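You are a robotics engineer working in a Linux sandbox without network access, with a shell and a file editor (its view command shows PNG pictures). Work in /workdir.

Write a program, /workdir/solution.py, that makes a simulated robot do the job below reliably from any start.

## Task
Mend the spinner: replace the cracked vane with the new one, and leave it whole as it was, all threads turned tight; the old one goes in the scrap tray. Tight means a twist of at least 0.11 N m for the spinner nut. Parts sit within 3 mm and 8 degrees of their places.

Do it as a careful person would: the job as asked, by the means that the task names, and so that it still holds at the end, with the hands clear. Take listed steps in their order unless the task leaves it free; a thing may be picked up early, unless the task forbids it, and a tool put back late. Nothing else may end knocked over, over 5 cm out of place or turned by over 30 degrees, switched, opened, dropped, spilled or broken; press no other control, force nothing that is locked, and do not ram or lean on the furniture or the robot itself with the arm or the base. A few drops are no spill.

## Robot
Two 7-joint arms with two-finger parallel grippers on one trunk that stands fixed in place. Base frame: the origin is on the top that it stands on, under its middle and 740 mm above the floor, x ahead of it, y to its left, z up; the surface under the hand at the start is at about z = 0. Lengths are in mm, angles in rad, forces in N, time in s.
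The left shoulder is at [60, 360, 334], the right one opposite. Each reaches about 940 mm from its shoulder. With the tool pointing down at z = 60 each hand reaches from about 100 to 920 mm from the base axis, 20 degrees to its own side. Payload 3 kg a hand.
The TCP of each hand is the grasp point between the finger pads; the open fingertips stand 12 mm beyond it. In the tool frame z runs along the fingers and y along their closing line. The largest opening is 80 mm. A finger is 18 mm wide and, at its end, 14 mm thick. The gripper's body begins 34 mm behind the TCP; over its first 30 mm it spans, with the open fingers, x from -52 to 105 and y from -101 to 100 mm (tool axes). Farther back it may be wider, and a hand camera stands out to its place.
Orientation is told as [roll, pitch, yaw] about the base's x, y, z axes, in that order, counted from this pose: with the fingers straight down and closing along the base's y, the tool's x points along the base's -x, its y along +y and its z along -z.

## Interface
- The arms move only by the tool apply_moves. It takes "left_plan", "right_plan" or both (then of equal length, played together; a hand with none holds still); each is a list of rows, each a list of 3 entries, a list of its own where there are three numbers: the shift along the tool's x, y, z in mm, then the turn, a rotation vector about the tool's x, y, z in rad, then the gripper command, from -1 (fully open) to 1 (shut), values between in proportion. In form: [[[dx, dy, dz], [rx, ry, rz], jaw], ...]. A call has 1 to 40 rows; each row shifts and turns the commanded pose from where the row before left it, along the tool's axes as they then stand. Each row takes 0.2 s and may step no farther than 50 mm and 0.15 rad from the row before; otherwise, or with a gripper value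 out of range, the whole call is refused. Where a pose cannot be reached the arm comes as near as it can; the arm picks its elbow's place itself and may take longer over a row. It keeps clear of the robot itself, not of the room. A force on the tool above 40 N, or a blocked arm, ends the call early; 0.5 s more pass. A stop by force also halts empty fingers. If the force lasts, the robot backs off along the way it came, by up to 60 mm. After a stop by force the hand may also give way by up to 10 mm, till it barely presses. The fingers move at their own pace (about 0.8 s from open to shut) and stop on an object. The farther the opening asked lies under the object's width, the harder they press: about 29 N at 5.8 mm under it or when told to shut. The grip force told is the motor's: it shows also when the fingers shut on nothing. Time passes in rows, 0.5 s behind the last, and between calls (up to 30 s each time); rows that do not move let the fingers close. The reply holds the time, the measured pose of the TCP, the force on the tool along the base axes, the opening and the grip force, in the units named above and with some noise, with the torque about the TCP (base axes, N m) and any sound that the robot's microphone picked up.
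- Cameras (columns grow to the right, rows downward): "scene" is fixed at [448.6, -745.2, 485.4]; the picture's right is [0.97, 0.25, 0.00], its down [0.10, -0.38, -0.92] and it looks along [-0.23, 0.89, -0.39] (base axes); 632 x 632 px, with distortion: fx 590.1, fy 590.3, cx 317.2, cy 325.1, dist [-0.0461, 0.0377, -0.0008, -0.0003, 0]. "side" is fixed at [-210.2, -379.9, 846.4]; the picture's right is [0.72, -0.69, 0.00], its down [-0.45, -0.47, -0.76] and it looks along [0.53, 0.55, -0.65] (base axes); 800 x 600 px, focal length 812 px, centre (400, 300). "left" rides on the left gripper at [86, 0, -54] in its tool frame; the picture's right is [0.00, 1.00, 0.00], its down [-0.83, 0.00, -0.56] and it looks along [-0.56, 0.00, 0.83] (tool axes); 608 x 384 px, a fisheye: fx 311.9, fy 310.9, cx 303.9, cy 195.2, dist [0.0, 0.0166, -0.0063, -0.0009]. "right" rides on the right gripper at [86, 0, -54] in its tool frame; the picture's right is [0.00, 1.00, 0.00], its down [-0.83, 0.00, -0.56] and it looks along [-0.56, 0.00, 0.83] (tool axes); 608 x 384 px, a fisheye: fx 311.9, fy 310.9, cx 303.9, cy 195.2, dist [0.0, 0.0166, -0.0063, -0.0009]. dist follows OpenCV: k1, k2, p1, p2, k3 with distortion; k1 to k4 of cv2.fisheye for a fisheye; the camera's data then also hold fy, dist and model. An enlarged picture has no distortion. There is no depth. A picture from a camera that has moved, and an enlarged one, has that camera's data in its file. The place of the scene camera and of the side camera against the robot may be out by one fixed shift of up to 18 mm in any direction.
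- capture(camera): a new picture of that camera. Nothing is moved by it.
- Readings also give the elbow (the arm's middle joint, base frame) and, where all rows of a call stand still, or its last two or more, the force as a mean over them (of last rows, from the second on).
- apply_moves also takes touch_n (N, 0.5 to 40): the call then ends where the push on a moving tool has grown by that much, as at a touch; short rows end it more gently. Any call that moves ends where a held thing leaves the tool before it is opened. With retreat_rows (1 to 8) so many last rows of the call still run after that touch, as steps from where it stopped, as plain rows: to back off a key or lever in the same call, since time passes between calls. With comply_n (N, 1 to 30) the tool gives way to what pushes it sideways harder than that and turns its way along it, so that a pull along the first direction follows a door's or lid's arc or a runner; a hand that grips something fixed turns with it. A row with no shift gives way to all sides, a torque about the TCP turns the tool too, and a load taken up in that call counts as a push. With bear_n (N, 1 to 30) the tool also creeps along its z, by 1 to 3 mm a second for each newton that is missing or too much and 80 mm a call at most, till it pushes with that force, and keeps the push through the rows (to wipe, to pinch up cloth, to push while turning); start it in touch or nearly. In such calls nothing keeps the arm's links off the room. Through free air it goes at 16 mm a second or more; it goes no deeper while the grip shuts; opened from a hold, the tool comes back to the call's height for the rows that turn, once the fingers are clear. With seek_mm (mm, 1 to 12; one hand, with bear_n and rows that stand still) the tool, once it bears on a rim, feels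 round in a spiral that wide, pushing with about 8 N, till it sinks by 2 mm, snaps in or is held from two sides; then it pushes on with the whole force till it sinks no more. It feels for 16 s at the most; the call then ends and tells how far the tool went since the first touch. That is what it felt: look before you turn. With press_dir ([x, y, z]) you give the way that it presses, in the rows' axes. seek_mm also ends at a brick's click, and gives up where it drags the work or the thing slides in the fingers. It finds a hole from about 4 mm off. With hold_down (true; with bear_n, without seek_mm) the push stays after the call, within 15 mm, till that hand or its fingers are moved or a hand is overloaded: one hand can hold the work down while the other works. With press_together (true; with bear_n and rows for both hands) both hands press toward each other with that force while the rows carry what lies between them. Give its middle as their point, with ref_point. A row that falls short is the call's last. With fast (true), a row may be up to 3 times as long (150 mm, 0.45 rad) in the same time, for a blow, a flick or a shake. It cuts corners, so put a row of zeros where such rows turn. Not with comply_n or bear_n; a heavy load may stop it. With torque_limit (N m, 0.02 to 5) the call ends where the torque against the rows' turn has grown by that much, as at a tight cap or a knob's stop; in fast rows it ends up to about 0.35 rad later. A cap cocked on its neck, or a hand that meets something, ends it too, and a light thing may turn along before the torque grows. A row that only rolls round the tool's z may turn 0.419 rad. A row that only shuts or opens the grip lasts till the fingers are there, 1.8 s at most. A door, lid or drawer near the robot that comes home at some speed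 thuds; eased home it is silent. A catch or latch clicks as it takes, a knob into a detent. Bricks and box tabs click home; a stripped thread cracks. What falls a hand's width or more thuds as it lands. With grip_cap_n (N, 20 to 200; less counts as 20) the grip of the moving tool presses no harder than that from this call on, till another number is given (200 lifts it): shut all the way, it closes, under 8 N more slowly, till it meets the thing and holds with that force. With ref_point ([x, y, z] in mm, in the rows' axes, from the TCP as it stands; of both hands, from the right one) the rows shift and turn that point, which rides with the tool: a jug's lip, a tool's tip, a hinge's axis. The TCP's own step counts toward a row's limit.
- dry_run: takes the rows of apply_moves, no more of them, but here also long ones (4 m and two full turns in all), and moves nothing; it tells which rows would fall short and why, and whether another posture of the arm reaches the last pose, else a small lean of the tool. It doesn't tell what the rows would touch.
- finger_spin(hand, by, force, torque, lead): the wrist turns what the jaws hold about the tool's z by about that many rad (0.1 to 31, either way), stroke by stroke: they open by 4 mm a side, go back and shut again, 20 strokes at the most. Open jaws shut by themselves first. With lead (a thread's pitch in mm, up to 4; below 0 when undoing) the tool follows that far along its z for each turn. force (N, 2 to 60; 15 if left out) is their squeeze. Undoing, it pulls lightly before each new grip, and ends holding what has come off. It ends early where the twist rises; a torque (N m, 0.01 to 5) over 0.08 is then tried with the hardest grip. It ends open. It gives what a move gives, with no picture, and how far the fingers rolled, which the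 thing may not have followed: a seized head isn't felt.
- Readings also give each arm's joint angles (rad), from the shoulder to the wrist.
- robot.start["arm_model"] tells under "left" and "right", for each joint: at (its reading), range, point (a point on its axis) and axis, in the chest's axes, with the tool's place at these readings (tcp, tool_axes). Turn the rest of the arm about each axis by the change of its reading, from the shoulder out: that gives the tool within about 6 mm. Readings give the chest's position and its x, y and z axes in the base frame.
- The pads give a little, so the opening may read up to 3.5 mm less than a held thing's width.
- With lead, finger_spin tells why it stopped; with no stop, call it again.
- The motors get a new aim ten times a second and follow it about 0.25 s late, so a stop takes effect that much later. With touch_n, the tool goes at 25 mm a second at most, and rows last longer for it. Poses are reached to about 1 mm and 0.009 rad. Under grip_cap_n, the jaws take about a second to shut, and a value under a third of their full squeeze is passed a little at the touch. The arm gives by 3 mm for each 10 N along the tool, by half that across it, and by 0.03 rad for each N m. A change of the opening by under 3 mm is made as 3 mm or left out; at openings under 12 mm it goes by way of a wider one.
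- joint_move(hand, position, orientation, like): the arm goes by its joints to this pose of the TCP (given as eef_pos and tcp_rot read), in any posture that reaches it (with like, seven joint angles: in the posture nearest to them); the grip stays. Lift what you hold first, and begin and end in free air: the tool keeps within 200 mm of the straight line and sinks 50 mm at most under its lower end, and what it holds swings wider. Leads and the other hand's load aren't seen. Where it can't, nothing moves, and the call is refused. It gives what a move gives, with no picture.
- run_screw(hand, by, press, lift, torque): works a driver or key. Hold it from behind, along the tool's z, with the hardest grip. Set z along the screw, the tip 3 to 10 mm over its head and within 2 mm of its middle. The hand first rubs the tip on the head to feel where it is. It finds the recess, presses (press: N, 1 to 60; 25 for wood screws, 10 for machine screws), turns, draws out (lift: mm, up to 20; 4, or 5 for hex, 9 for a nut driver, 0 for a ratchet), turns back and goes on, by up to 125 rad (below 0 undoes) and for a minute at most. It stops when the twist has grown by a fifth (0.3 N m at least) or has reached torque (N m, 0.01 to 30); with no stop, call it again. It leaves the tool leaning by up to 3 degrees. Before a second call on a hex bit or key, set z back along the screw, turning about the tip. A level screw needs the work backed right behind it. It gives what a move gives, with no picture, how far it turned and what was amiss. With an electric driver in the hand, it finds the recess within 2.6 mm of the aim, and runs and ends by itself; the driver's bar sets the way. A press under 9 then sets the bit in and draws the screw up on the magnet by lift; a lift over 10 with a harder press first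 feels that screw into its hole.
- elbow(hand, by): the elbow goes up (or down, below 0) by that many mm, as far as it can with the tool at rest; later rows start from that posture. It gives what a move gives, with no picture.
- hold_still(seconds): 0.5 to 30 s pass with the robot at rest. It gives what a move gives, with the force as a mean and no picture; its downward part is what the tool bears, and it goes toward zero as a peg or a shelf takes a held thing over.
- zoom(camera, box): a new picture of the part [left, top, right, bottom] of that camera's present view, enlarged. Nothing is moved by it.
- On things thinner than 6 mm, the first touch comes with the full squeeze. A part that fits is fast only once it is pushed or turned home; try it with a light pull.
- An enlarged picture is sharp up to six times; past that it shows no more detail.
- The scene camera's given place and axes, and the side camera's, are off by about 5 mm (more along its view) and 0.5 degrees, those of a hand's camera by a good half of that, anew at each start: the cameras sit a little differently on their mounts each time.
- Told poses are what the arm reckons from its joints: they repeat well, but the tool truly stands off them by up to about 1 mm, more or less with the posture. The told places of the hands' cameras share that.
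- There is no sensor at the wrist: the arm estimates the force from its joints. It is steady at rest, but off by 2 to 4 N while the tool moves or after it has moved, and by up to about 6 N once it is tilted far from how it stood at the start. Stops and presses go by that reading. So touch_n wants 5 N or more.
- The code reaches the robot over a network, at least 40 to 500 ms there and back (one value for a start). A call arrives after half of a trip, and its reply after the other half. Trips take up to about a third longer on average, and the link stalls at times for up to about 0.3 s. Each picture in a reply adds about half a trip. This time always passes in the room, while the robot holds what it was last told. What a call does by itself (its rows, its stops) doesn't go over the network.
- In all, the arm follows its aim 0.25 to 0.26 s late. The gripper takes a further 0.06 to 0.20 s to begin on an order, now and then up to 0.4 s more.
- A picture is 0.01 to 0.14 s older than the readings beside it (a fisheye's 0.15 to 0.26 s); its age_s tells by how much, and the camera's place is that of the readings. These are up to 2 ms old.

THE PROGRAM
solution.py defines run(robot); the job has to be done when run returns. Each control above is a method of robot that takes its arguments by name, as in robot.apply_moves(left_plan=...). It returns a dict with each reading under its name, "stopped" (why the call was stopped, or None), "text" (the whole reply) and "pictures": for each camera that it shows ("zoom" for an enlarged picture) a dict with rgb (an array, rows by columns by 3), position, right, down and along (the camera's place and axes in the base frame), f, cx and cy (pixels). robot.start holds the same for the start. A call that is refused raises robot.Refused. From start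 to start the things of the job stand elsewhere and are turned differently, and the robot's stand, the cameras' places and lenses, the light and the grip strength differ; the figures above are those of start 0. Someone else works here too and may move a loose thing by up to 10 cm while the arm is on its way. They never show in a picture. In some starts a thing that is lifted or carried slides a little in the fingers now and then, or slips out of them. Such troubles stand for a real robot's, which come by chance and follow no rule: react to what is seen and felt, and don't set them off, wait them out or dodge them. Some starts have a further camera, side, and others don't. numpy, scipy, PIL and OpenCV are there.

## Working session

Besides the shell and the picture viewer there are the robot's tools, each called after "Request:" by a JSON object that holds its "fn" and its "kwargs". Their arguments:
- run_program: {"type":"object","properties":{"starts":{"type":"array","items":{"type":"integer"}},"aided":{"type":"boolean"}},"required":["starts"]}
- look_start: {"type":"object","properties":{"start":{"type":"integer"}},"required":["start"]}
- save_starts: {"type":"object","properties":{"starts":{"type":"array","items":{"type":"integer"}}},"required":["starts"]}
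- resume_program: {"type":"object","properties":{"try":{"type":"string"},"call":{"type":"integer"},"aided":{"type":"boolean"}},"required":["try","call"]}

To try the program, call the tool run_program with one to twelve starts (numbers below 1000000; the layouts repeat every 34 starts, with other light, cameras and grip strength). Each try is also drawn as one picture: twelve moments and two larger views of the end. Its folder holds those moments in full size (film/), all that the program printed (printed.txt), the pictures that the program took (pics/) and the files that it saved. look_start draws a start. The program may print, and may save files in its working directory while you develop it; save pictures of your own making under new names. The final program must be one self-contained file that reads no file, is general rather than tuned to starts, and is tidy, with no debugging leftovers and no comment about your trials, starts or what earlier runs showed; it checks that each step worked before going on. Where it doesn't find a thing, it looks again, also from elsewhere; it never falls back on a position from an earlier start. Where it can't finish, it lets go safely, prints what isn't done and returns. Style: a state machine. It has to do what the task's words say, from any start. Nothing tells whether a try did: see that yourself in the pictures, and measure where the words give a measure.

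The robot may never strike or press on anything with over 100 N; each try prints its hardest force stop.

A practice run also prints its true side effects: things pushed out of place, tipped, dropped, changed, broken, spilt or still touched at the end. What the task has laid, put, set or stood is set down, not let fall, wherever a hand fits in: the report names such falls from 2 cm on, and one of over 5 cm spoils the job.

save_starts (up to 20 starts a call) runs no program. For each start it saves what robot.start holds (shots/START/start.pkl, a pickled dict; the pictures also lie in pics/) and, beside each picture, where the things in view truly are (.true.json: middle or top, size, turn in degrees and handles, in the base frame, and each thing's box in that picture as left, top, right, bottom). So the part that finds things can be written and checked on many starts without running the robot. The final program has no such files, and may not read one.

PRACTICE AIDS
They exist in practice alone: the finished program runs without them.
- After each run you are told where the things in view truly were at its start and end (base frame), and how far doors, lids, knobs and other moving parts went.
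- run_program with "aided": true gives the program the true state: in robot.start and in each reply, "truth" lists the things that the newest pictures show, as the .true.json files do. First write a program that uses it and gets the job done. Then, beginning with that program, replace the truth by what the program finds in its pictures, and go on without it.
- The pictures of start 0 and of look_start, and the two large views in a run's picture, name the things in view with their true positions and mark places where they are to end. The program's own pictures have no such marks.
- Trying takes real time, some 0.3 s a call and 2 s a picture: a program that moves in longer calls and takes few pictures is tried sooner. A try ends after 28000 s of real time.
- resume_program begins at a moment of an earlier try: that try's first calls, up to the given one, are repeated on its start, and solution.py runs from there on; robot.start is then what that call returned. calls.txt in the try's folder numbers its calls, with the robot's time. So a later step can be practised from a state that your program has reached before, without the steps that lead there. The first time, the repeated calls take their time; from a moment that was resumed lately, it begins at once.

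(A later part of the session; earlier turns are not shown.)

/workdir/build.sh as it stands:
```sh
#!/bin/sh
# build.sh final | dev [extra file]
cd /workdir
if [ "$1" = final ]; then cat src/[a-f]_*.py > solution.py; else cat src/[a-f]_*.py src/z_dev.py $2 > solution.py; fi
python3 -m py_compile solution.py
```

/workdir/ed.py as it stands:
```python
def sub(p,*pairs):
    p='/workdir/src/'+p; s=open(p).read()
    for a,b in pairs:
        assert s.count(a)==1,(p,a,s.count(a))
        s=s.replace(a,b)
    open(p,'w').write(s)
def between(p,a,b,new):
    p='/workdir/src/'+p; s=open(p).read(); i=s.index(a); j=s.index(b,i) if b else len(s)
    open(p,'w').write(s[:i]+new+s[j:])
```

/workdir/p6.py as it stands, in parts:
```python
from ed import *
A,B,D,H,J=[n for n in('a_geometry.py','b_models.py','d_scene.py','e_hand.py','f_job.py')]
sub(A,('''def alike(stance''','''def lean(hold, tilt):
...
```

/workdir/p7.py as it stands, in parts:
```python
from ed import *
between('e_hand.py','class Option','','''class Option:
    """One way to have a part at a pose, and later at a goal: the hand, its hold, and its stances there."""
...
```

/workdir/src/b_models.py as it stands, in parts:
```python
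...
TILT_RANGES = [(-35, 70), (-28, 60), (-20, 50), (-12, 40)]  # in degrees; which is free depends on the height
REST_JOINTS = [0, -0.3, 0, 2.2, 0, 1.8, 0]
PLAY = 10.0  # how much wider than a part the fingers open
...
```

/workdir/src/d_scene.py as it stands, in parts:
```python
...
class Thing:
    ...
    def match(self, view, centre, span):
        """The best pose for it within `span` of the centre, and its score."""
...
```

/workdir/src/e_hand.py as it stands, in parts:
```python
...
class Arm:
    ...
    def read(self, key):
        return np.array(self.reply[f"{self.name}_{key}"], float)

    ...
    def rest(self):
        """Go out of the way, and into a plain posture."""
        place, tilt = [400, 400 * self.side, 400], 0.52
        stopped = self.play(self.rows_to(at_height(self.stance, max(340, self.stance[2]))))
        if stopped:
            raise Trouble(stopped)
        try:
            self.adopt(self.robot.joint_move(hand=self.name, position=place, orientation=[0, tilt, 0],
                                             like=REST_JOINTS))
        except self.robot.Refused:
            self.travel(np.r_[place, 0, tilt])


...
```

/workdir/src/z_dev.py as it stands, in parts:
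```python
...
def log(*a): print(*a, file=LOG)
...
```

```bash
cd /workdir && awk '/^#169 /,/^#204 /' runs/027_start111/log.txt | grep -v '>>' | cut -c1-260; echo ....; awk '/^#96 /,/^#106 /' runs/027_start102/log.txt | grep -v '>>' | cut -c1-260; echo; grep -c 'fell short' runs/0{19,20,22,26,27}_*/log.txt | grep -v ':0'
```

```text
#169 326.7 r [201.4, 203.2, 93.9] [0.003, 0.783, 0.885] F [2.6, -1.2, 1.3] M -0.59 o 31.6 q [0.9, 1.0, 0.5, 1.4, -0.1, 1.6, 0.5] 
   @170 locate green vane [199.0, 200.0, -1.8] y-39.4 t0.4 ERR [0.0, 0.0, -1.8] -0.4 score 0.41 sh [0.14, 0.09, 0.56]
== grasp green vane
#171 329.6 r [200.2, 202.5, 94.2] [0.003, 0.783, 0.885] F [3.0, -1.2, 1.9] M -0.64 o 31.6 q [0.9, 1.0, 0.5, 1.4, -0.1, 1.6, 0.5] 
#172 330.4 r [200.1, 202.6, 93.0] [0.003, 0.783, 0.885] F [2.8, -1.4, 2.4] M -0.56 o 31.6 q [0.9, 1.0, 0.5, 1.4, -0.1, 1.6, 0.5] 
#173 331.3 r [199.8, 201.4, 92.9] [0.003, 0.783, 0.885] F [2.9, -1.3, 2.0] M -0.59 o 31.6 q [0.9, 1.0, 0.5, 1.4, -0.1, 1.6, 0.5] 
#174 334.0 r [200.7, 201.4, 40.7] [-0.002, 0.79, 0.881] F [1.8, -0.8, 2.4] M -0.5 o 31.6 q [0.9, 1.1, 0.5, 1.3, -0.1, 1.6, 0.5] 
   @175 locate green vane [198.9, 200.3, -1.4] y-39.4 t0.3 ERR [-0.1, 0.3, -1.4] -0.4 score 0.40 sh [0.53, 0.74, 0.54]
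#176 335.3 r [199.5, 201.6, 41.2] [-0.002, 0.79, 0.881] F [2.2, -0.9, 1.9] M -0.55 o 31.6 q [0.9, 1.1, 0.5, 1.3, -0.1, 1.6, 0.5] 
#177 336.6 r [199.5, 201.6, 41.1] [-0.002, 0.79, 0.881] F [2.3, -0.9, 1.8] M -0.56 o 21.2 q [0.9, 1.1, 0.5, 1.3, -0.1, 1.6, 0.5] 
== lift green vane
#178 339.0 r [200.1, 201.0, 85.4] [0.003, 0.782, 0.885] F [3.3, -1.1, 0.0] M -0.65 o 21.2 q [0.9, 1.0, 0.5, 1.4, -0.1, 1.6, 0.5] 
   plan ('right', 1.4, [[299, 79, 191, 54, 45]])
== fit green vane
#180 342.3 r [263.1, 146.2, 290.1] [0.001, 0.787, 0.923] F [0.3, -0.2, 1.5] M -0.3 o 21.2 q [0.7, 0.6, 0.6, 1.4, -0.1, 2.0, 0.4] 
!! TROUBLE the right arm fell short
== recover green vane
== lift green vane
   plan ('right', 4.4, [[299, 79, 191, 54, 45]])
== fit green vane
#182 343.3 r [262.9, 146.3, 290.1] [0.001, 0.787, 0.923] F [0.5, -0.2, 1.4] M -0.31 o 21.2 q [0.7, 0.6, 0.6, 1.4, -0.1, 2.0, 0.4] 
!! TROUBLE the right arm fell short
== recover green vane
== lift green vane
   plan ('right', 13.4, [[299, 79, 191, 54, 45]])
== fit green vane
#184 344.3 r [262.9, 146.3, 290.1] [0.001, 0.787, 0.923] F [0.4, -0.1, 1.6] M -0.3 o 21.2 q [0.7, 0.6, 0.6, 1.4, -0.1, 2.0, 0.4] 
!! TROUBLE the right arm fell short
== recover green vane
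== lift green vane
   plan ('right', 28.4, [[299, 79, 191, 54, 45]])
== fit green vane
#186 345.4 r [262.9, 146.3, 290.1] [0.001, 0.787, 0.923] F [0.4, -0.3, 1.4] M -0.3 o 21.2 q [0.7, 0.6, 0.6, 1.4, -0.1, 2.0, 0.4] 
!! TROUBLE the right arm fell short
== recover green vane
== lift green vane
   plan ('right', 31.5, [[296, 76, 191, 234, 45]])
== fit green vane
#188 352.0 r [281.5, 53.4, 272.8] [-0.002, 0.782, -2.196] F [-1.4, -2.5, -1.4] M 0.66 o 21.2 q [0.8, -0.2, 0.1, 2.5, -2.2, -0.1, -0.9] 
   @189 align True [298.2, 78.3, 0.0] y-35.6 t0.0 ERR [0.2, 1.3, 0.0] -0.6 sh [0.41, 0.59]
   @190 tip None [297.9, 76.3, 0.0] y-35.6 t0.0 ERR [-0.1, -0.7, 0.0] -0.6 sh [0.47]
   @191 inspect green vane True [282.3, 54.1, 231.3] y144.3 t0.4 ERR [0.3, -0.9, -0.7] 0.3 hold [-28.5, 0.3, 30.1] sh [0.78]
#192 354.8 r [297.1, 75.3, 272.9] [-0.002, 0.789, -2.194] F [-2.1, -2.7, -2.0] M 0.36 o 21.2 q [0.8, -0.1, 0.1, 2.4, -2.2, -0.0, -1.0] 
#193 355.7 r [296.9, 75.3, 263.5] [-0.003, 0.789, -2.196] F [-1.5, -2.5, -1.2] M 0.37 o 21.2 q [0.8, -0.1, 0.1, 2.4, -2.3, -0.0, -0.8] 
#194 359.1 r [296.8, 75.7, 194.7] [0.004, 0.792, -2.19] F [-2.7, -0.9, -2.4] M 0.61 o 21.2 q [0.9, 0.0, 0.1, 2.4, -2.7, 0.1, -0.4] 
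#195 360.2 r [296.8, 75.8, 190.9] [0.004, 0.792, -2.19] F [-2.5, -0.6, -2.1] M 0.61 o 21.2 q [0.9, 0.1, 0.1, 2.4, -2.7, 0.1, -0.4] 
   lower -0.48220878013941615
#196 361.4 r [296.8, 75.8, 190.8] [0.004, 0.792, -2.19] F [-2.7, -0.6, -1.9] M 0.61 o 31.2 q [0.9, 0.1, 0.1, 2.4, -2.7, 0.1, -0.4] 
#197 362.7 r [297.3, 75.6, 255.4] [0.004, 0.792, -2.192] F [-1.0, -1.6, -2.6] M 0.51 o 31.2 q [0.8, -0.1, 0.1, 2.4, -2.4, -0.0, -0.8] 
== verify green vane
#198 364.0 r [281.7, 52.8, 273.1] [0.004, 0.792, -2.19] F [-1.3, -1.2, -1.6] M 0.5 o 31.2 q [0.8, -0.2, 0.1, 2.5, -2.3, -0.0, -0.9] 
   @199 skew green vane 0.1 sh [0.7, 0.72]
== approach washer
#200 367.5 r [281.3, 52.8, 340.2] [-0.002, 0.783, -2.196] F [-2.3, -1.4, -2.2] M 0.45 o 31.2 q [-0.0, -0.5, 0.8, 2.5, -2.0, -0.4, -1.0] 
#201 371.4 r [399.9, -400.0, 399.7] [0.005, 0.518, 0.002] F [3.7, -2.0, -0.2] M -0.12 o 31.2 q [-0.0, -0.3, -0.0, 2.2, -0.1, 1.8, -0.1] 
   plan ('right', 0.0, [[524, -275, 13, 30, 0]])
#203 372.7 r [400.0, -399.9, 399.7] [0.005, 0.518, 0.002] F [3.6, -1.8, 0.0] M -0.11 o 37.2 q [-0.0, -0.3, -0.0, 2.2, -0.1, 1.8, -0.1] 
#204 376.1 r [524.0, -276.4, 62.9] [-0.003, 0.007, 0.522] F [0.0, 0.4, 0.7] M 0.16 o 37.2 q [0.1, 0.3, 0.0, 2.5, -0.1, 0.3, -0.3] 
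....
#96 203.1 l [399.8, 400.4, 400.3] [0.002, 0.518, 0.005] F [1.2, 0.4, -2.4] M -0.19 o 27.8 q [-0.1, -0.3, -0.0, 2.2, -0.0, 1.8, -0.1] 
   plan ('right', 2.5, [[263, 125, 137, 47, 45], [354, -151, 45, 47, 45]])
#98 204.2 r [400.2, -400.0, 400.2] [-0.002, 0.52, 0.002] F [0.7, 0.1, -0.7] M -0.08 o 31.8 q [-0.0, -0.3, -0.0, 2.2, -0.1, 1.8, -0.1] 
#99 207.8 r [277.6, 134.4, 292.5] [0.002, 0.785, 0.817] F [-0.3, -1.2, 0.1] M -0.04 o 31.8 q [0.7, 0.6, 0.5, 1.4, 0.0, 1.9, 0.4] 
!! TROUBLE the right arm fell short
== recover cracked vane
#100 208.7 r [277.6, 133.8, 292.9] [0.003, 0.784, 0.817] F [-1.1, -0.7, 0.3] M 0.0 o 31.8 q [0.7, 0.6, 0.5, 1.4, 0.0, 1.9, 0.4] 
#101 209.5 r [277.6, 133.8, 292.9] [0.003, 0.784, 0.817] F [-0.9, -0.6, 0.5] M 0.0 o 31.8 q [0.7, 0.6, 0.5, 1.4, 0.0, 1.9, 0.4] 
== approach cracked vane
   plan ('right', 1.9, [[263, 124, 137, 27, 45], [355, -152, 45, 27, 45]])
#103 210.8 r [277.6, 133.8, 292.9] [0.003, 0.786, 0.817] F [-1.0, -0.6, 0.4] M 0.01 o 31.8 q [0.7, 0.6, 0.5, 1.4, 0.0, 1.9, 0.4] 
#104 212.4 r [284.8, 138.3, 273.5] [0.005, 0.784, 0.485] F [-0.3, 0.0, -0.2] M 0.05 o 31.8 q [0.6, 0.5, 0.5, 1.6, 0.2, 1.7, 0.6] 
   @105 align True [261.1, 122.3, 0.0] y-62.0 t0.0 ERR [0.1, -0.7, 0.0] -0.0 sh [0.65, 0.79]
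   @106 tip None [261.1, 123.0, 0.0] y-62.0 t0.0 ERR [0.1, -0.0, 0.0] -0.0 sh [0.6]
== grasp cracked vane
#107 214.3 r [263.4, 123.6, 272.9] [0.005, 0.784, 0.494] F [1.8, 0.8, -0.9] M -0.12 o 31.8 q [0.6, 0.5, 0.5, 1.7, 0.2, 1.7, 0.6] 
#108 215.2 r [263.3, 123.9, 272.9] [0.005, 0.784, 0.492] F [1.8, 0.9, -0.6] M -0.11 o 31.8 q [0.6, 0.5, 0.5, 1.7, 0.2, 1.7, 0.6] 
#109 216.0 r [262.9, 123.7, 273.2] [-0.007, 0.787, 0.484] F [0.3, -0.5, 0.0] M -0.09 o 31.8 q [0.6, 0.5, 0.5, 1.7, 0.2, 1.7, 0.6] 
#110 222.1 r [261.8, 124.3, 137.2] [-0.007, 0.789, 0.483] F [-0.4, -1.2, 1.3] M -0.01 o 31.8 q [0.6, 0.7, 0.5, 1.8, 0.1, 1.5, 0.6] 
#111 223.1 r [262.4, 124.1, 137.4] [0.0, 0.785, 0.484] F [-0.8, -1.2, 0.4] M -0.06 o 21.2 q [0.6, 0.6, 0.5, 1.8, 0.2, 1.5, 0.6] 
== lift cracked vane
#112 229.1 r [262.5, 123.5, 272.2] [0.0, 0.785, 0.484] F [-0.2, -0.3, -2.2] M -0.2 o 21.2 q [0.6, 0.5, 0.5, 1.7, 0.2, 1.7, 0.6] 
   plan ('right', 0.4, [[355, -151, 45, 40, 45]])
== scrap cracked vane
#114 232.8 r [354.1, -152.0, 289.4] [0.009, 0.789, 0.702] F [-1.2, 0.7, -0.8] M 0.12 o 21.2 q [0.3, 0.0, 0.4, 2.2, -0.0, 1.7, -0.1] 
   @115 match scrap tray [351.2, -151.7, 0.0] y76.4 t0.0 ERR [5.2, 1.3, 0.0] 0.4 score 0.24 sh [0.09, 0.11, 0.59]
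== set_down cracked vane
#116 236.0 r [353.1, -150.2, 79.7] [-0.009, 0.785, 0.69] F [-0.3, -0.9, -0.5] M -0.08 o 21.2 q [0.3, 0.4, 0.3, 2.3, -0.2, 1.3, 0.1] 
   @117 inspect cracked vane True [352.2, -151.5, 39.7] y-49.8 t1.0 ERR [0.2, -0.5, 1.7] 0.2 hold [-27.3, -0.2, 29.4] sh [0.72]
#118 238.4 r [353.1, -150.4, 47.5] [0.001, 0.782, 0.695] F [-0.5, -0.9, 0.7] M 0.02 o 21.2 q [0.3, 0.5, 0.3, 2.3, -0.2, 1.2, 0.1] 
#119 239.4 r [353.7, -150.1, 45.5] [0.005, 0.784, 0.696] F [-1.2, -1.2, 5.8] M 0.05 o 21.2 q [0.3, 0.5, 0.3, 2.3, -0.2, 1.2, 0.1] 
   lower -0.4969454846885455
#120 240.8 r [353.7, -150.1, 45.4] [0.004, 0.782, 0.697] F [-0.8, -1.0, 0.9] M 0.03 o 31.2 q [0.3, 0.5, 0.3, 2.3, -0.2, 1.2, 0.1] 
#121 242.0 r [352.8, -150.5, 93.7] [0.003, 0.782, 0.695] F [-0.5, 0.0, -1.2] M -0.1 o 31.2 q [0.3, 0.4, 0.3, 2.3, -0.1, 1.3, 0.1] 
   @122 locate cracked vane [352.6, -151.3, 2.6] y-49.9 t0.2 ERR [0.6, -0.3, -1.4] 0.1 score 0.41 sh [0.15, 0.08, 0.55]
== approach new vane
#123 246.4 r [353.9, -150.5, 339.9] [0.0, 0.784, 0.696] F [-0.6, -0.2, -1.9] M -0.07 o 31.2 q [0.3, -0.1, 0.4, 2.1, -0.0, 1.9, -0.1] 
#124 247.8 r [400.1, -400.6, 400.1] [0.007, 0.52, -0.003] F [0.5, 0.0, 0.2] M -0.01 o 31.2 q [-0.1, -0.3, -0.0, 2.2, -0.0, 1.8, -0.1] 
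   plan ('left', 2.9, [[315, 356, 50, -17, 45], [263, 123, 137, 8, 45]])
#126 249.2 l [399.8, 400.3, 399.7] [0.0, 0.522, 0.0] F [1.1, -0.2, -0.6] M -0.09 o 31.8 q [-0.1, -0.3, -0.0, 2.2, -0.1, 1.8, -0.1] 
#127 251.8 l [313.9, 355.7, 99.9] [-0.007, 0.791, -0.305] F [1.4, 1.4, -0.5] M 0.07 o 31.8 q [0.0, 0.1, 0.1, 2.7, -0.2, 1.2, -0.1] 
   @128 locate new vane [314.4, 358.7, 9.5] y-87.5 t0.6 ERR [0.4, -0.3, 0.5] -0.5 score 0.47 sh [0.16, 0.1, 0.61]
== grasp new vane
#129 254.6 l [316.6, 357.8, 100.0] [-0.001, 0.78, -0.309] F [0.6, 0.6, -1.3] M -0.02 o 31.8 q [0.0, 0.1, 0.1, 2.7, -0.2, 1.1, -0.1] 
#130 255.4 l [316.5, 357.8, 99.9] [0.0, 0.78, -0.309] F [0.4, 0.5, -1.2] M -0.02 o 31.8 q [0.0, 0.1, 0.1, 2.7, -0.2, 1.1, -0.1] 
#131 258.0 l [315.7, 358.5, 49.8] [-0.007, 0.789, -0.312] F [0.8, 0.2, -1.0] M 0.0 o 31.8 q [0.0, 0.3, 0.1, 2.6, -0.2, 1.0, -0.0] 
   @132 locate new vane [314.9, 358.8, 8.3] y-87.4 t1.0 ERR [0.9, -0.2, -0.7] -0.4 score 0.41 sh [0.57, 0.72, 0.58]
#133 259.2 l [316.4, 358.6, 49.6] [0.002, 0.791, -0.302] F [1.6, -0.1, -1.0] M -0.03 o 31.8 q [0.0, 0.3, 0.1, 2.6, -0.2, 1.0, -0.0] 
#134 260.2 l [316.4, 358.6, 49.5] [0.002, 0.791, -0.302] F [1.6, 0.0, -1.0] M -0.03 o 20.5 q [0.0, 0.3, 0.1, 2.6, -0.2, 1.0, -0.0] 
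== lift new vane
#135 262.2 l [315.9, 358.5, 86.2] [0.002, 0.789, -0.302] F [0.7, 0.1, -2.1] M -0.28 o 20.5 q [0.0, 0.2, 0.1, 2.6, -0.2, 1.1, -0.1] 
   plan ('left', 1.7, [[263, 123, 137, 8, 45]])
== fit new vane
#137 266.8 l [289.5, 127.1, 272.8] [-0.005, 0.78, 0.136] F [1.3, 0.0, -2.3] M -0.03 o 20.3 q [0.2, -0.2, 0.3, 2.5, 0.5, 1.6, 0.4] 
   @138 align True [261.8, 122.5, 0.0] y-62.5 t0.0 ERR [0.8, -0.5, 0.0] -0.5 sh [0.55, 0.75]
   @139 tip None [261.5, 123.2, 0.0] y-62.5 t0.0 ERR [0.5, 0.2, 0.0] -0.5 sh [0.42]
   @140 inspect new vane True [287.6, 126.7, 230.2] y-63.7 t1.2 ERR [0.6, -0.3, 1.2] -0.7 hold [-28.6, -0.0, 31.6] sh [0.68]
#141 269.0 l [263.5, 123.1, 272.8] [0.007, 0.801, 0.168] F [1.4, -0.5, -2.5] M -0.15 o 20.3 q [0.2, -0.3, 0.3, 2.5, 0.5, 1.6, 0.5] 
#142 269.8 l [264.5, 123.4, 264.9] [0.005, 0.801, 0.168] F [1.9, 0.1, -2.7] M 0.1 o 20.3 q [0.2, -0.3, 0.3, 2.5, 0.5, 1.5, 0.5] 
#143 275.4 l [264.1, 123.1, 141.6] [-0.005, 0.801, 0.159] F [1.0, 0.8, -2.6] M 0.14 o 20.3 q [0.2, 0.0, 0.3, 2.6, 0.5, 1.2, 0.4] 
#144 276.4 l [264.2, 123.0, 139.6] [-0.005, 0.803, 0.157] F [-2.6, 0.4, 3.4] M 0.13 o 20.3 q [0.2, 0.1, 0.3, 2.6, 0.5, 1.2, 0.4] 
   lower -0.5135098546674328
#145 277.8 l [264.2, 123.1, 139.7] [-0.005, 0.801, 0.159] F [1.0, 0.6, -1.2] M 0.1 o 31.3 q [0.2, 0.0, 0.3, 2.6, 0.5, 1.2, 0.4] 
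#146 279.2 l [263.7, 123.8, 254.9] [-0.005, 0.801, 0.159] F [0.0, -0.5, -2.0] M -0.32 o 31.3 q [0.2, -0.2, 0.3, 2.6, 0.5, 1.5, 0.4] 
== verify new vane
#147 280.4 l [289.8, 128.2, 272.4] [-0.005, 0.803, 0.159] F [0.0, 1.0, -1.5] M 0.05 o 31.3 q [0.2, -0.2, 0.3, 2.5, 0.5, 1.6, 0.4] 
   @148 skew new vane 0.1 sh [0.68, 0.74]
== approach spacer
   plan ('left', 0.4, [[376, 426, 25, 0, 45]])
#150 283.6 l [289.6, 128.1, 272.3] [-0.005, 0.801, 0.159] F [-0.1, 1.0, -1.5] M 0.04 o 27.4 q [0.2, -0.2, 0.3, 2.5, 0.5, 1.6, 0.4] 
#151 287.4 l [377.5, 426.0, 76.9] [0.005, 0.787, 0.002] F [0.4, 0.1, -2.1] M 0.07 o 27.4 q [-0.1, 0.3, -0.1, 2.4, -0.1, 1.2, -0.1] 
   @152 locate spacer [373.9, 425.5, 11.0] y-29.8 t0.3 ERR [-0.1, 0.5, 2.0] score 0.44 sh [0.25, 0.24, 0.58]
== grasp spacer
#153 289.0 l [377.5, 426.0, 77.0] [0.006, 0.785, 0.002] F [0.3, 0.1, -2.2] M 0.07 o 27.4 q [-0.1, 0.3, -0.1, 2.4, -0.1, 1.2, -0.1] 
#154 289.8 l [376.7, 425.1, 75.9] [-0.007, 0.785, 0.003] F [0.5, -0.6, -1.0] M 0.0 o 27.4 q [-0.1, 0.3, -0.1, 2.4, -0.1, 1.2, -0.1] 
#155 290.6 l [376.8, 425.1, 75.9] [-0.007, 0.785, 0.002] F [0.6, -0.6, -1.0] M 0.0 o 27.4 q [-0.1, 0.3, -0.1, 2.4, -0.1, 1.2, -0.1] 
#156 293.2 l [375.7, 425.4, 25.5] [0.005, 0.786, 0.002] F [1.1, 0.7, -1.8] M 0.18 o 27.4 q [-0.1, 0.5, -0.1, 2.4, -0.1, 1.1, -0.1] 
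   @157 locate spacer [373.7, 425.7, 10.3] y-29.8 t0.0 ERR [-0.3, 0.7, 1.3] score 0.49 sh [0.81, 0.6]
#158 294.3 l [375.8, 425.4, 25.6] [0.005, 0.786, 0.002] F [1.0, 0.7, -1.7] M 0.16 o 27.4 q [-0.1, 0.5, -0.1, 2.4, -0.1, 1.1, -0.1] 
#159 295.3 l [375.8, 425.5, 25.5] [0.005, 0.785, 0.011] F [0.8, 0.6, -2.2] M 0.14 o 16.8 q [-0.1, 0.5, -0.1, 2.4, -0.1, 1.1, -0.1] 
== lift spacer
#160 297.4 l [375.1, 425.9, 61.6] [0.005, 0.785, 0.011] F [1.3, 0.4, -1.4] M -0.17 o 16.8 q [-0.1, 0.4, -0.1, 2.4, -0.1, 1.1, -0.1] 
   plan ('left', 0.2, [[263, 122, 152, -32, 45]])
== fit spacer
#162 302.9 l [286.4, 107.7, 274.0] [-0.007, 0.784, -0.567] F [0.7, -0.1, 0.4] M -0.01 o 16.8 q [0.3, -0.1, 0.4, 2.3, 0.2, 1.7, 0.1] 
   @163 align True [261.5, 122.2, 0.0] y-62.2 t0.0 ERR [0.5, -0.8, 0.0] -0.2 sh [0.57, 0.83]
   @164 tip None [261.5, 122.2, 0.0] y-62.2 t0.0 ERR [0.5, -0.8, 0.0] -0.2 sh [0.23]
   @165 inspect spacer True [284.8, 108.8, 258.9] y-62.2 t0.5 ERR [-0.2, -0.2, 0.9] hold [-9.3, 0.1, 12.1] sh [0.6]
#166 305.2 l [263.2, 121.8, 272.9] [0.002, 0.789, -0.562] F [0.9, 0.7, 0.0] M -0.17 o 16.8 q [0.4, -0.1, 0.4, 2.4, 0.2, 1.7, 0.1] 
#167 306.5 l [263.3, 121.6, 237.7] [0.004, 0.789, -0.562] F [0.2, -1.1, 0.0] M -0.19 o 16.8 q [0.4, -0.1, 0.4, 2.4, 0.2, 1.6, 0.1] 
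#168 307.3 l [263.2, 121.6, 237.5] [0.004, 0.789, -0.562] F [0.1, -1.1, -0.2] M -0.19 o 16.8 q [0.4, -0.1, 0.4, 2.4, 0.2, 1.6, 0.1] 
#169 308.1 l [263.1, 120.6, 237.2] [0.004, 0.789, -0.562] F [0.0, -0.7, 0.4] M -0.24 o 16.8 q [0.4, -0.1, 0.4, 2.4, 0.2, 1.6, 0.1] 
#170 312.1 l [262.7, 121.6, 153.9] [-0.007, 0.785, -0.569] F [0.1, 1.5, 0.7] M 0.04 o 16.7 q [0.4, 0.1, 0.4, 2.5, 0.1, 1.3, 0.1] 
#171 313.1 l [263.1, 121.0, 152.4] [-0.006, 0.787, -0.567] F [-3.6, 3.6, 9.5] M -0.05 o 16.7 q [0.4, 0.1, 0.4, 2.5, 0.1, 1.3, 0.2] 
   lower -0.5215671984925336
#172 314.9 l [263.0, 121.2, 152.5] [-0.007, 0.784, -0.569] F [0.7, -0.8, 0.4] M -0.09 o 27.7 q [0.4, 0.1, 0.4, 2.5, 0.1, 1.3, 0.1] 
#173 316.4 l [262.9, 120.8, 254.6] [-0.007, 0.782, -0.569] F [0.6, -0.9, -0.3] M -0.25 o 27.7 q [0.4, -0.1, 0.4, 2.4, 0.2, 1.6, 0.1] 
== approach green vane
   plan ('left', 3.0, [[352, 200, 41, 29, 45], [263, 122, 191, -2, 45]])
#175 318.2 l [263.2, 121.3, 255.2] [-0.007, 0.786, -0.564] F [0.7, -0.2, -0.4] M -0.14 o 31.7 q [0.4, -0.1, 0.4, 2.4, 0.2, 1.6, 0.1] 
#176 322.0 l [351.5, 200.9, 90.4] [-0.006, 0.789, 0.511] F [0.9, 0.1, -2.1] M 0.03 o 31.7 q [0.1, 0.2, 0.2, 2.6, 0.6, 1.1, 0.3] 
   @177 locate green vane [350.2, 199.9, -0.5] y-30.6 t0.4 ERR [1.2, 0.9, -0.5] -0.6 score 0.41 sh [0.14, 0.09, 0.57]
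== grasp green vane
#178 324.7 l [351.5, 200.7, 90.5] [0.007, 0.784, 0.52] F [0.4, -0.4, -2.1] M -0.03 o 31.7 q [0.1, 0.2, 0.2, 2.6, 0.6, 1.1, 0.3] 
#179 327.3 l [351.5, 201.2, 40.8] [0.007, 0.785, 0.52] F [0.9, 0.7, -2.2] M 0.08 o 31.7 q [0.1, 0.4, 0.2, 2.5, 0.6, 0.9, 0.3] 
   @180 locate green vane [349.9, 199.0, -0.1] y-30.7 t0.3 ERR [0.9, 0.0, -0.1] -0.7 score 0.37 sh [0.52, 0.7, 0.53]
#181 328.5 l [351.8, 200.0, 41.0] [-0.005, 0.787, 0.512] F [1.2, 0.7, -2.1] M 0.05 o 31.7 q [0.1, 0.4, 0.2, 2.5, 0.6, 0.9, 0.3] 
#182 329.5 l [351.8, 200.0, 41.0] [-0.005, 0.787, 0.512] F [1.3, 0.6, -2.0] M 0.05 o 21.1 q [0.1, 0.4, 0.2, 2.5, 0.6, 0.9, 0.3] 
== lift green vane
#183 331.9 l [351.5, 199.9, 86.2] [-0.005, 0.787, 0.512] F [1.1, 1.4, -2.8] M -0.12 o 21.1 q [0.1, 0.2, 0.2, 2.5, 0.6, 1.0, 0.3] 
   plan ('left', 1.1, [[263, 122, 191, -2, 45]])
== fit green vane
#185 335.7 l [290.7, 121.1, 272.5] [0.007, 0.782, -0.031] F [0.6, 0.4, -1.0] M 0.02 o 21.1 q [0.3, -0.2, 0.3, 2.4, 0.4, 1.6, 0.4] 
   @186 align True [261.6, 122.3, 0.0] y-62.4 t0.0 ERR [0.6, -0.7, 0.0] -0.4 sh [0.41, 0.74]
   @187 tip None [261.2, 122.9, 0.0] y-62.4 t0.0 ERR [0.2, -0.1, 0.0] -0.4 sh [0.42]
   @188 inspect green vane True [288.8, 121.5, 232.8] y-62.3 t0.7 ERR [0.8, 0.5, 0.8] 0.7 hold [-26.6, 0.1, 29.5] sh [0.72]
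#189 338.1 l [263.2, 122.5, 272.7] [0.003, 0.791, -0.04] F [2.2, 0.2, -1.7] M -0.1 o 21.1 q [0.3, -0.2, 0.3, 2.5, 0.4, 1.6, 0.4] 
#190 338.9 l [263.3, 123.8, 261.8] [0.005, 0.792, -0.04] F [1.4, -0.5, -1.9] M 0.0 o 21.1 q [0.3, -0.2, 0.3, 2.5, 0.4, 1.6, 0.4] 
#191 339.7 l [263.5, 122.8, 262.0] [-0.005, 0.794, -0.042] F [0.1, 0.0, -1.2] M -0.01 o 21.1 q [0.3, -0.2, 0.3, 2.5, 0.4, 1.6, 0.4] 
#192 343.1 l [263.5, 122.3, 192.9] [-0.005, 0.794, -0.042] F [1.0, 0.9, -1.3] M 0.09 o 21.1 q [0.3, -0.1, 0.3, 2.6, 0.4, 1.4, 0.3] 
#193 344.1 l [263.6, 122.4, 190.6] [-0.005, 0.794, -0.042] F [0.8, 1.5, 4.1] M 0.09 o 21.1 q [0.3, -0.1, 0.3, 2.6, 0.4, 1.4, 0.3] 
   lower -0.473458949853665
#194 345.5 l [263.5, 122.5, 190.6] [-0.005, 0.794, -0.042] F [1.8, 0.8, -1.3] M 0.1 o 31.1 q [0.3, -0.1, 0.3, 2.6, 0.4, 1.4, 0.3] 
#195 346.8 l [263.8, 123.0, 254.7] [-0.005, 0.794, -0.042] F [0.2, -0.4, -1.6] M -0.27 o 31.1 q [0.3, -0.2, 0.3, 2.5, 0.4, 1.6, 0.4] 
== verify green vane
#196 348.0 l [290.0, 122.5, 273.5] [-0.005, 0.796, -0.044] F [0.6, 0.1, -1.9] M -0.14 o 31.1 q [0.3, -0.2, 0.3, 2.4, 0.4, 1.6, 0.4] 
   @197 skew green vane -0.0 sh [0.61, 0.8]
== approach washer
#198 352.0 l [290.2, 121.5, 340.3] [0.007, 0.791, -0.033] F [0.5, 1.3, -2.8] M -0.05 o 31.1 q [0.3, -0.2, 0.3, 2.3, 0.4, 1.8, 0.4] 
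#199 353.6 l [399.8, 400.5, 400.2] [-0.002, 0.522, 0.0] F [0.2, -0.2, -0.6] M -0.07 o 31.1 q [-0.0, -0.3, -0.1, 2.2, -0.1, 1.8, -0.1] 
   plan ('right', 0.0, [[376, 0, 13, 90, 0]])
#201 354.8 r [400.0, -400.0, 400.1] [0.002, 0.522, 0.0] F [1.4, -0.1, 0.1] M -0.13 o 37.2 q [-0.1, -0.3, -0.0, 2.2, -0.0, 1.8, -0.1] 
#202 359.6 r [372.7, -0.8, 61.3] [0.0, 0.008, 1.582] F [0.2, 0.1, 0.2] M -0.11 o 37.2 q [0.6, 0.4, 0.3, 2.5, -0.3, 0.4, -0.5] 
   @203 locate washer [375.9, -0.1, 0.8] y-69.9 t0.4 ERR [0.9, -0.1, 0.3] score 0.62 sh [0.21, 0.26, 0.74]
== grasp washer
#204 361.2 r [374.6, 0.1, 61.4] [0.002, 0.0, 1.573] F [-0.5, -1.2, 0.0] M -0.12 o 37.2 q [0.5, 0.4, 0.3, 2.4, -0.3, 0.4, -0.5] 
#205 362.1 r [375.6, 0.1, 61.3] [0.0, 0.0, 1.573] F [-0.9, -1.7, -0.2] M -0.12 o 37.2 q [0.5, 0.4, 0.3, 2.4, -0.3, 0.4, -0.5] 
#206 362.9 r [375.8, 0.1, 62.2] [0.0, 0.0, 1.573] F [-0.4, -1.6, -0.6] M -0.13 o 37.2 q [0.5, 0.4, 0.3, 2.4, -0.3, 0.4, -0.5] 
#207 365.4 r [375.4, -0.0, 12.9] [0.002, 0.0, 1.573] F [0.9, -0.6, 1.8] M 0.01 o 37.2 q [0.6, 0.5, 0.2, 2.4, -0.3, 0.3, -0.5] 
   @208 locate washer [375.4, -0.1, 0.3] y-69.9 t0.4 ERR [0.4, -0.1, -0.2] score 0.33 sh [0.93, 0.34]
#209 366.5 r [375.5, -0.1, 13.1] [0.0, 0.0, 1.573] F [0.9, -0.7, 1.6] M 0.01 o 37.2 q [0.6, 0.5, 0.2, 2.4, -0.3, 0.3, -0.5] 
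#210 367.5 r [375.5, -0.1, 13.0] [0.0, 0.0, 1.573] F [0.9, -0.5, 1.6] M 0.01 o 27.1 q [0.6, 0.5, 0.2, 2.4, -0.3, 0.3, -0.5] 
== lift washer
#211 369.9 r [375.0, -0.4, 58.7] [0.0, 0.0, 1.573] F [0.1, -0.4, -1.4] M -0.12 o 27.1 q [0.5, 0.4, 0.3, 2.4, -0.3, 0.3, -0.5] 
   plan ('right', 0.0, [[261, 123, 203, 108, 0]])
== fit washer
#213 374.5 r [260.7, 123.9, 254.6] [0.0, -0.002, 1.881] F [1.4, 0.3, 1.4] M 0.0 o 27.1 q [0.6, 0.0, 0.6, 2.3, -0.0, 0.9, -0.7] 
   @214 align True [262.0, 123.6, 0.0] y-62.3 t0.0 ERR [1.0, 0.6, 0.0] -0.3 sh [0.62, 0.59]
   @215 tip None [261.6, 123.3, 0.0] y-62.3 t0.0 ERR [0.6, 0.3, 0.0] -0.3 sh [0.68, 0.54]
   @216 inspect washer True [260.6, 123.7, 241.4] y-52.2 t0.6 ERR [-0.4, -0.3, -0.1] hold [0.2, 0.2, 13.2] sh [0.82]
#217 377.0 r [261.1, 124.1, 254.9] [0.0, 0.012, 1.881] F [-0.4, -1.0, 1.2] M -0.02 o 27.1 q [0.6, 0.0, 0.6, 2.2, -0.0, 0.9, -0.7] 
#218 378.0 r [261.8, 123.4, 235.0] [0.0, 0.012, 1.881] F [0.2, 0.0, 1.4] M -0.08 o 27.1 q [0.6, 0.1, 0.6, 2.3, -0.1, 0.8, -0.7] 
#219 379.8 r [261.5, 123.4, 206.0] [0.0, 0.003, 1.88] F [-0.4, -0.3, 2.4] M 0.07 o 27.1 q [0.6, 0.1, 0.6, 2.3, -0.1, 0.8, -0.6] 
#220 380.8 r [261.2, 123.6, 203.1] [-0.002, 0.003, 1.88] F [0.0, -1.2, 3.8] M 0.09 o 27.1 q [0.6, 0.1, 0.6, 2.3, -0.1, 0.7, -0.6] 
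   lower -0.48900939593625026
#221 381.8 r [261.2, 123.6, 202.9] [0.0, 0.003, 1.88] F [0.8, -0.9, 1.3] M 0.09 o 37.1 q [0.6, 0.1, 0.6, 2.3, -0.1, 0.7, -0.6] 
#222 383.0 r [261.7, 123.4, 254.8] [-0.002, 0.003, 1.88] F [1.1, -0.7, -1.3] M -0.18 o 37.1 q [0.6, 0.0, 0.6, 2.3, -0.0, 0.9, -0.7] 
== approach nut
#223 384.9 r [262.2, 123.3, 340.2] [0.0, 0.01, 1.88] F [-0.3, -0.5, 0.7] M -0.21 o 37.1 q [0.6, -0.1, 0.6, 2.1, 0.0, 1.1, -0.7] 
#224 386.8 r [399.4, -400.1, 400.3] [0.005, 0.516, -0.002] F [1.6, 0.0, -0.5] M -0.04 o 37.1 q [-0.1, -0.3, -0.0, 2.2, -0.0, 1.8, -0.1] 
   plan ('left', 0.4, [[198, -24, 13, -170, 0]])
#226 388.3 l [399.9, 400.4, 399.9] [0.0, 0.522, -0.002] F [0.1, -0.7, -1.0] M -0.06 o 36.1 q [-0.0, -0.3, -0.1, 2.2, -0.1, 1.8, -0.1] 
#227 395.3 l [197.5, -23.4, 62.4] [0.002, 0.0, -2.958] F [-0.1, -1.1, 0.7] M 0.06 o 36.1 q [1.1, 0.2, 0.1, 2.7, -0.1, 0.2, -1.6] 
   @228 locate nut [199.1, -25.2, 1.1] y80.5 t0.4 ERR [1.1, -0.2, 1.1] score 0.81 sh [0.38, 0.4, 0.91]
== grasp nut
#229 397.8 l [198.5, -25.1, 62.5] [0.002, 0.0, -2.958] F [-0.4, -0.5, -0.6] M -0.01 o 36.1 q [1.1, 0.2, 0.1, 2.7, -0.1, 0.2, -1.6] 
#230 400.4 l [198.8, -25.1, 12.5] [0.002, 0.0, -2.958] F [-0.5, 0.0, 0.5] M 0.18 o 36.1 q [1.1, 0.4, 0.1, 2.6, -0.2, 0.1, -1.6] 
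   @231 locate nut [199.6, -25.6, 0.3] y80.5 t0.3 ERR [1.6, -0.6, 0.3] score 0.77 sh [0.86, 0.89]
#232 401.6 l [199.3, -25.9, 12.8] [-0.007, 0.0, -2.959] F [-1.1, -0.9, -1.6] M 0.09 o 36.1 q [1.1, 0.4, 0.1, 2.6, -0.2, 0.1, -1.6] 
#233 402.6 l [199.2, -25.9, 12.8] [-0.007, 0.0, -2.959] F [-1.0, -0.8, -1.6] M 0.08 o 25.1 q [1.1, 0.4, 0.1, 2.6, -0.2, 0.1, -1.6] 
== lift nut
#234 405.0 l [199.2, -25.4, 58.6] [-0.007, 0.0, -2.959] F [-0.5, -0.2, -1.5] M -0.03 o 25.1 q [1.0, 0.2, 0.2, 2.7, -0.2, 0.2, -1.6] 
   plan ('left', 1.8, [[262, 123, 220, -92, 0]])
== fit nut
#236 410.4 l [261.8, 123.7, 255.0] [0.005, -0.001, -1.614] F [-0.5, -1.6, -0.2] M 0.16 o 25.1 q [0.7, -0.7, 0.2, 2.9, 0.2, 0.9, -0.9] 
   @237 align True [261.8, 121.7, 0.0] y-63.8 t0.0 ERR [0.8, -1.3, 0.0] -1.8 sh [0.44, 0.58]
   @238 tip None [262.0, 122.7, 0.0] y-63.8 t0.0 ERR [1.0, -0.3, 0.0] -1.8 sh [0.66, 0.42]
   @239 inspect nut True [262.1, 122.8, 242.4] y157.5 t1.1 ERR [0.1, -0.2, 0.4] hold [-0.8, 0.3, 12.6] sh [0.84]
#240 413.2 l [261.8, 123.7, 255.0] [0.003, 0.007, -1.634] F [-0.6, -0.8, -1.4] M 0.11 o 25.1 q [0.7, -0.7, 0.2, 2.9, 0.2, 0.9, -0.9] 
#241 414.2 l [261.2, 123.4, 234.8] [-0.003, 0.005, -1.641] F [-0.2, -0.8, -1.4] M 0.1 o 25.1 q [0.7, -0.6, 0.2, 2.9, 0.2, 0.8, -0.9] 
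#242 415.1 l [261.8, 123.7, 234.7] [0.005, 0.007, -1.633] F [-0.3, -0.3, -1.0] M 0.05 o 25.1 q [0.7, -0.6, 0.2, 2.9, 0.2, 0.8, -0.9] 
#243 416.6 l [261.6, 123.3, 227.6] [0.002, 0.007, -1.635] F [-0.3, 0.3, -1.1] M -0.19 o 25.1 q [0.7, -0.6, 0.2, 2.9, 0.2, 0.8, -0.9] ['stopped in row 4 (left hand): the force on the tool changed by as much as was asked; the commanded pose now li']
   lower 8.509882788543877
#244 417.6 l [261.9, 123.3, 222.0] [-0.002, 0.007, -1.635] F [-3.2, -1.1, -1.0] M 0.07 o 25.1 q [0.7, -0.6, 0.2, 2.9, 0.2, 0.8, -0.9] 
#245 418.7 l [261.6, 124.0, 219.6] [-0.002, 0.005, -1.636] F [-4.8, -0.2, 3.2] M 0.03 o 25.0 q [0.7, -0.6, 0.2, 2.9, 0.2, 0.8, -0.9] 
   lower -0.4889917799031309
#246 420.5 l [260.9, 123.7, 219.4] [0.0, 0.007, -1.635] F [-0.5, -0.7, -0.1] M 0.02 o 36.0 q [0.7, -0.6, 0.2, 2.9, 0.2, 0.8, -0.9] 
== screw nut
#247 421.3 l [262.1, 122.5, 219.5] [0.0, 0.007, -1.635] F [-0.3, -1.2, 0.2] M -0.02 o 36.0 q [0.7, -0.6, 0.2, 2.9, 0.2, 0.8, -0.9] 
#248 422.5 l [261.4, 122.9, 220.1] [-0.005, 0.0, -1.641] F [-3.7, -0.8, 0.0] M -0.05 o 25.0 q [0.7, -0.6, 0.2, 2.9, 0.2, 0.8, -0.9] 
#249 424.5 l [261.5, 123.4, 219.7] [0.004, -0.007, 2.127] F [-4.1, 0.6, 0.1] M 0.0 o 25.0 q [1.1, -0.6, -0.3, 2.9, -0.2, 0.8, -3.1] 
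#250 432.0 l [261.7, 123.1, 218.9] [0.002, -0.005, 2.126] F [-3.3, 0.8, 0.6] M 0.05 o 24.4 q [1.1, -0.6, -0.3, 2.9, -0.3, 0.8, -3.1] 
#251 438.6 l [262.1, 122.6, 217.6] [0.0, -0.005, 2.121] F [-3.6, 1.5, -0.6] M 0.03 o 24.4 q [1.2, -0.6, -0.3, 2.9, -0.3, 0.8, -3.1] 
#252 445.5 l [262.2, 122.5, 216.8] [0.002, -0.003, 2.122] F [-4.3, 0.6, -1.0] M 0.08 o 24.4 q [1.1, -0.6, -0.3, 2.9, -0.3, 0.8, -3.1] 
#253 452.1 l [262.3, 123.0, 216.4] [0.0, -0.003, 2.127] F [-2.2, 1.9, 0.7] M -0.08 o 24.4 q [1.1, -0.6, -0.3, 2.9, -0.3, 0.8, -3.1] 
#254 458.9 l [262.3, 122.8, 215.3] [0.002, -0.007, 2.124] F [0.2, 2.9, -0.6] M -0.07 o 24.4 q [1.2, -0.6, -0.3, 2.9, -0.3, 0.8, -3.1] 
#255 465.9 l [262.5, 123.0, 214.9] [0.0, -0.003, 2.128] F [-0.7, -0.5, -0.2] M 0.04 o 24.4 q [1.1, -0.6, -0.3, 2.9, -0.2, 0.8, -3.1] 
#256 471.1 l [262.4, 123.1, 214.0] [0.0, 0.007, -1.161] F [-0.3, 2.1, 0.3] M 0.02 o 24.4 q [0.6, -0.6, 0.3, 2.9, 0.2, 0.8, -0.5] 
== tighten nut
#257 472.5 l [261.8, 122.1, 214.4] [0.0, 0.005, -0.445] F [-0.8, -0.1, 0.0] M 0.02 o 35.4 q [0.5, -0.6, 0.5, 2.9, 0.4, 0.8, 0.2] 
#258 481.0 l [262.2, 123.4, 213.6] [-0.002, -0.003, -2.955] F [-0.6, -1.2, 0.7] M -0.07 o 38.5 q [1.0, -0.6, -0.1, 3.0, -0.1, 0.8, -2.0] ['fingers rolled: 2.496', 'strokes: 2']
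#259 483.0 l [262.6, 123.6, 214.5] [0.0, 0.003, -0.44] F [-0.3, -0.8, 0.5] M -0.19 o 35.5 q [0.5, -0.6, 0.4, 2.9, 0.3, 0.8, 0.2] 
#260 496.8 l [262.4, 123.4, 213.8] [0.0, 0.004, -0.752] F [-0.6, -0.7, -0.1] M -0.04 o 38.2 q [0.6, -0.6, 0.3, 2.9, 0.3, 0.8, -0.1] ['fingers rolled: 0.559', 'strokes: 2', 'stopped: the twist at the wrist rose to the torque asked for']
#261 497.8 l [262.4, 123.4, 213.8] [0.0, 0.003, -0.75] F [-0.8, -0.9, 0.0] M -0.03 o 25.0 q [0.6, -0.6, 0.3, 2.9, 0.3, 0.8, -0.1] 
#262 499.0 l [262.4, 123.4, 213.8] [0.0, 0.004, -0.784] F [0.3, -1.4, -0.9] M 0.22 o 25.0 q [0.6, -0.6, 0.3, 2.9, 0.3, 0.8, -0.1] 
#263 500.0 l [262.4, 123.4, 213.8] [0.0, 0.004, -0.792] F [0.3, -0.8, -1.3] M -0.06 o 35.0 q [0.6, -0.6, 0.3, 2.9, 0.3, 0.8, -0.1] 
   resists True
   @264 inspect nut True [261.9, 124.0, 201.4] y-63.8 t0.3 ERR [-0.1, 1.0, 0.4] hold [0.7, 0.1, 12.4] sh [0.77]
#265 501.6 l [262.1, 123.9, 254.9] [0.0, 0.004, -0.792] F [-0.4, -0.7, -0.3] M -0.13 o 35.0 q [0.6, -0.7, 0.3, 2.9, 0.2, 0.9, -0.1] 
== check nut
#266 502.9 l [262.0, 124.2, 340.9] [0.0, 0.002, -0.792] F [-1.6, -0.5, 0.4] M -0.18 o 35.0 q [0.6, -0.8, 0.3, 2.7, 0.2, 1.2, -0.1] 
#267 504.7 l [400.0, 400.4, 399.6] [-0.005, 0.517, -0.001] F [0.0, -1.0, -1.2] M -0.1 o 35.0 q [-0.0, -0.3, -0.0, 2.2, -0.1, 1.8, -0.1] 
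#268 508.5 r [260.6, 122.4, 253.0] [-0.002, 0.005, 0.461] F [1.3, -0.7, 0.9] M 0.03 o 37.1 q [0.4, 0.0, 0.8, 2.3, -0.0, 0.9, 0.7] 
   @269 skew red vane -0.2 sh [0.59, 0.48]
   @269 skew new vane -0.8 sh [0.64, 0.56]
   @269 skew green vane -0.5 sh [0.55, 0.45]
#270 515.5 r [350.8, -152.2, 289.9] [0.005, 0.349, 0.0] F [0.6, -0.3, -0.5] M -0.02 o 37.1 q [0.2, -0.4, 0.3, 2.5, 0.3, 1.3, 0.3] 
   @271 locate cracked vane [354.0, -152.2, 2.3] y-49.8 t0.1 ERR [2.0, -1.2, -1.7] 0.2 score 0.62 sh [0.16, 0.08, 0.75]
== finish nut
#272 518.6 r [350.6, -152.0, 340.3] [-0.005, 0.348, -0.004] F [0.5, -0.9, -1.2] M -0.23 o 37.1 q [0.2, -0.4, 0.3, 2.4, 0.3, 1.4, 0.4] 
#273 520.0 r [399.4, -400.1, 399.8] [0.008, 0.515, 0.005] F [1.1, 0.4, -1.0] M -0.14 o 37.1 q [-0.1, -0.3, -0.0, 2.2, -0.0, 1.8, -0.1] 

runs/019_start34/log.txt:1
runs/020_start68/log.txt:1
runs/020_start76/log.txt:1
runs/026_start122/log.txt:1
runs/027_start102/log.txt:1
runs/027_start111/log.txt:4
```

```bash
cd /workdir && cat > n34.py <<'EOF'
import pickle,sys,re,numpy as np
def load(d):
    f=open(f'runs/{d}/rec.pkl','rb'); out=[]
    while True:
        try: out.append(pickle.load(f))
        except EOFError: return out
for d in ['019_start34','020_start68','020_start76','026_start122','027_start102','027_start111']:
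    L=open(f'runs/{d}/log.txt').read().split('\n')
    i=[k for k,l in enumerate(L) if 'fell short' in l][0]
    n=[int(re.match(r'#(\d+)',l).group(1)) for l in L[:i] if l.startswith('#')][-1]
    R=load(d); name,kw,r=R[n]
    h='left' if 'left_plan' in kw else 'right'
    print(d,n,name,h,len(kw.get(h+'_plan',[])),r[h+'_eef_pos'],r[h+'_tcp_rot'],r[h+'_joint angles'],r[h+'_elbow'],'stopped',r['stopped'])
    print('   ',[l[:200] for l in r['text'].split('\n') if not l.startswith(('left','right','chest','clock'))])
print(R[0][2]['arm_model']['right'])
EOF
python3 n34.py | cut -c1-900
```

```text
019_start34 98 apply_moves right 17 [283.7, 131.3, 291.8] [0.0, 0.78, 0.815] [0.658, 0.576, 0.534, 1.443, 0.005, 1.923, 0.412] [218.0, -185.0, 560.2] stopped None
    []
020_start68 98 apply_moves right 17 [280.3, 132.9, 291.6] [-0.005, 0.778, 0.808] [0.66, 0.576, 0.539, 1.447, 0.007, 1.92, 0.424] [216.9, -184.9, 559.9] stopped None
    []
020_start76 188 apply_moves left 25 [265.4, -285.9, 75.8] [0.007, 0.009, 0.133] [0.81, 0.824, 0.524, 1.651, -0.517, 0.817, 1.691] [224.0, 128.1, 496.0] stopped None
    ['head pan, tilt: [0.126, 1.117]']
026_start122 100 apply_moves right 16 [350.4, 130.3, 293.1] [0.0, 0.778, 0.812] [0.663, 0.702, 0.478, 1.216, -0.065, 2.035, 0.344] [241.0, -169.9, 528.0] stopped None
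    ['head pan, tilt: [0.175, 1.15]']
027_start102 99 apply_moves right 17 [277.6, 134.4, 292.5] [0.002, 0.785, 0.817] [0.661, 0.583, 0.545, 1.438, 0.009, 1.927, 0.426] [216.9, -183.1, 558.9] stopped None
    ['head pan, tilt: [0.157, 1.065]']
027_start111 180 apply_moves right 16 [263.1, 146.2, 290.1] [0.001, 0.787, 0.923] [0.695, 0.628, 0.586, 1.388, -0.058, 1.962, 0.394] [216.0, -171.0, 549.1] stopped None
    []
{'at': [0.21764, 0.06685, 0.09285, 1.70815, -0.00646, 1.36712, 0.31172], 'range': [[-2.86234, 2.86234], [-1.72788, 1.72788], [-2.86234, 2.86234], [0.10472, 3.03687], [-2.86234, 2.86234], [-0.57596, 3.12414], [-3.64774, 2.07694]], 'point': [[60.0, -360.0, 0.0], [60.0, -360.0, 0.0], [80.6, -355.4, 315.3], [159.0, -330.3, 309.8], [533.0, -210.3, 312.8], [533.0, -210.3, 312.8], [616.7, -183.4, 205.8]], 'axis': [[0.0, 0.0, 1.0], [-0.216, 0.9764, 0.0], [0.0653, 0.0144, 0.9978], [-0.3054, 0.9522, 0.0062], [0.9321, 0.3002, -0.2026], [-0.3066, 0.9518, -0.0002], [-0.0003, -0.0003, -1.0]], 'slides': [False, False, False, False, False, False, False], 'tcp': [616.7, -183.4, 105.8], 'tool_axes': [[-1.0, 0.0001, 0.0003], [0.0001, 1.0, -0.0003], [-0.0003, -0.0003, -1.0]]}
```

```bash
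cd /workdir && python3 - <<'EOF'
from ed import sub
sub('e_hand.py',("place, tilt = [400, 400 * self.side, 400], 0.52","place, tilt = [380, 400 * self.side, 550], 0.35"),
 ('"""Go out of the way, and into a plain posture."""','"""Go up out of the other arm\'s way, and into a plain posture."""'))
sub('b_models.py',("REST_JOINTS = [0, -0.3, 0, 2.2, 0, 1.8, 0]","REST_JOINTS = [0, -0.3, 0, 1.9, 0, 1.9, 0]"))
EOF
./build.sh dev && echo ok
```

```text
ok
```

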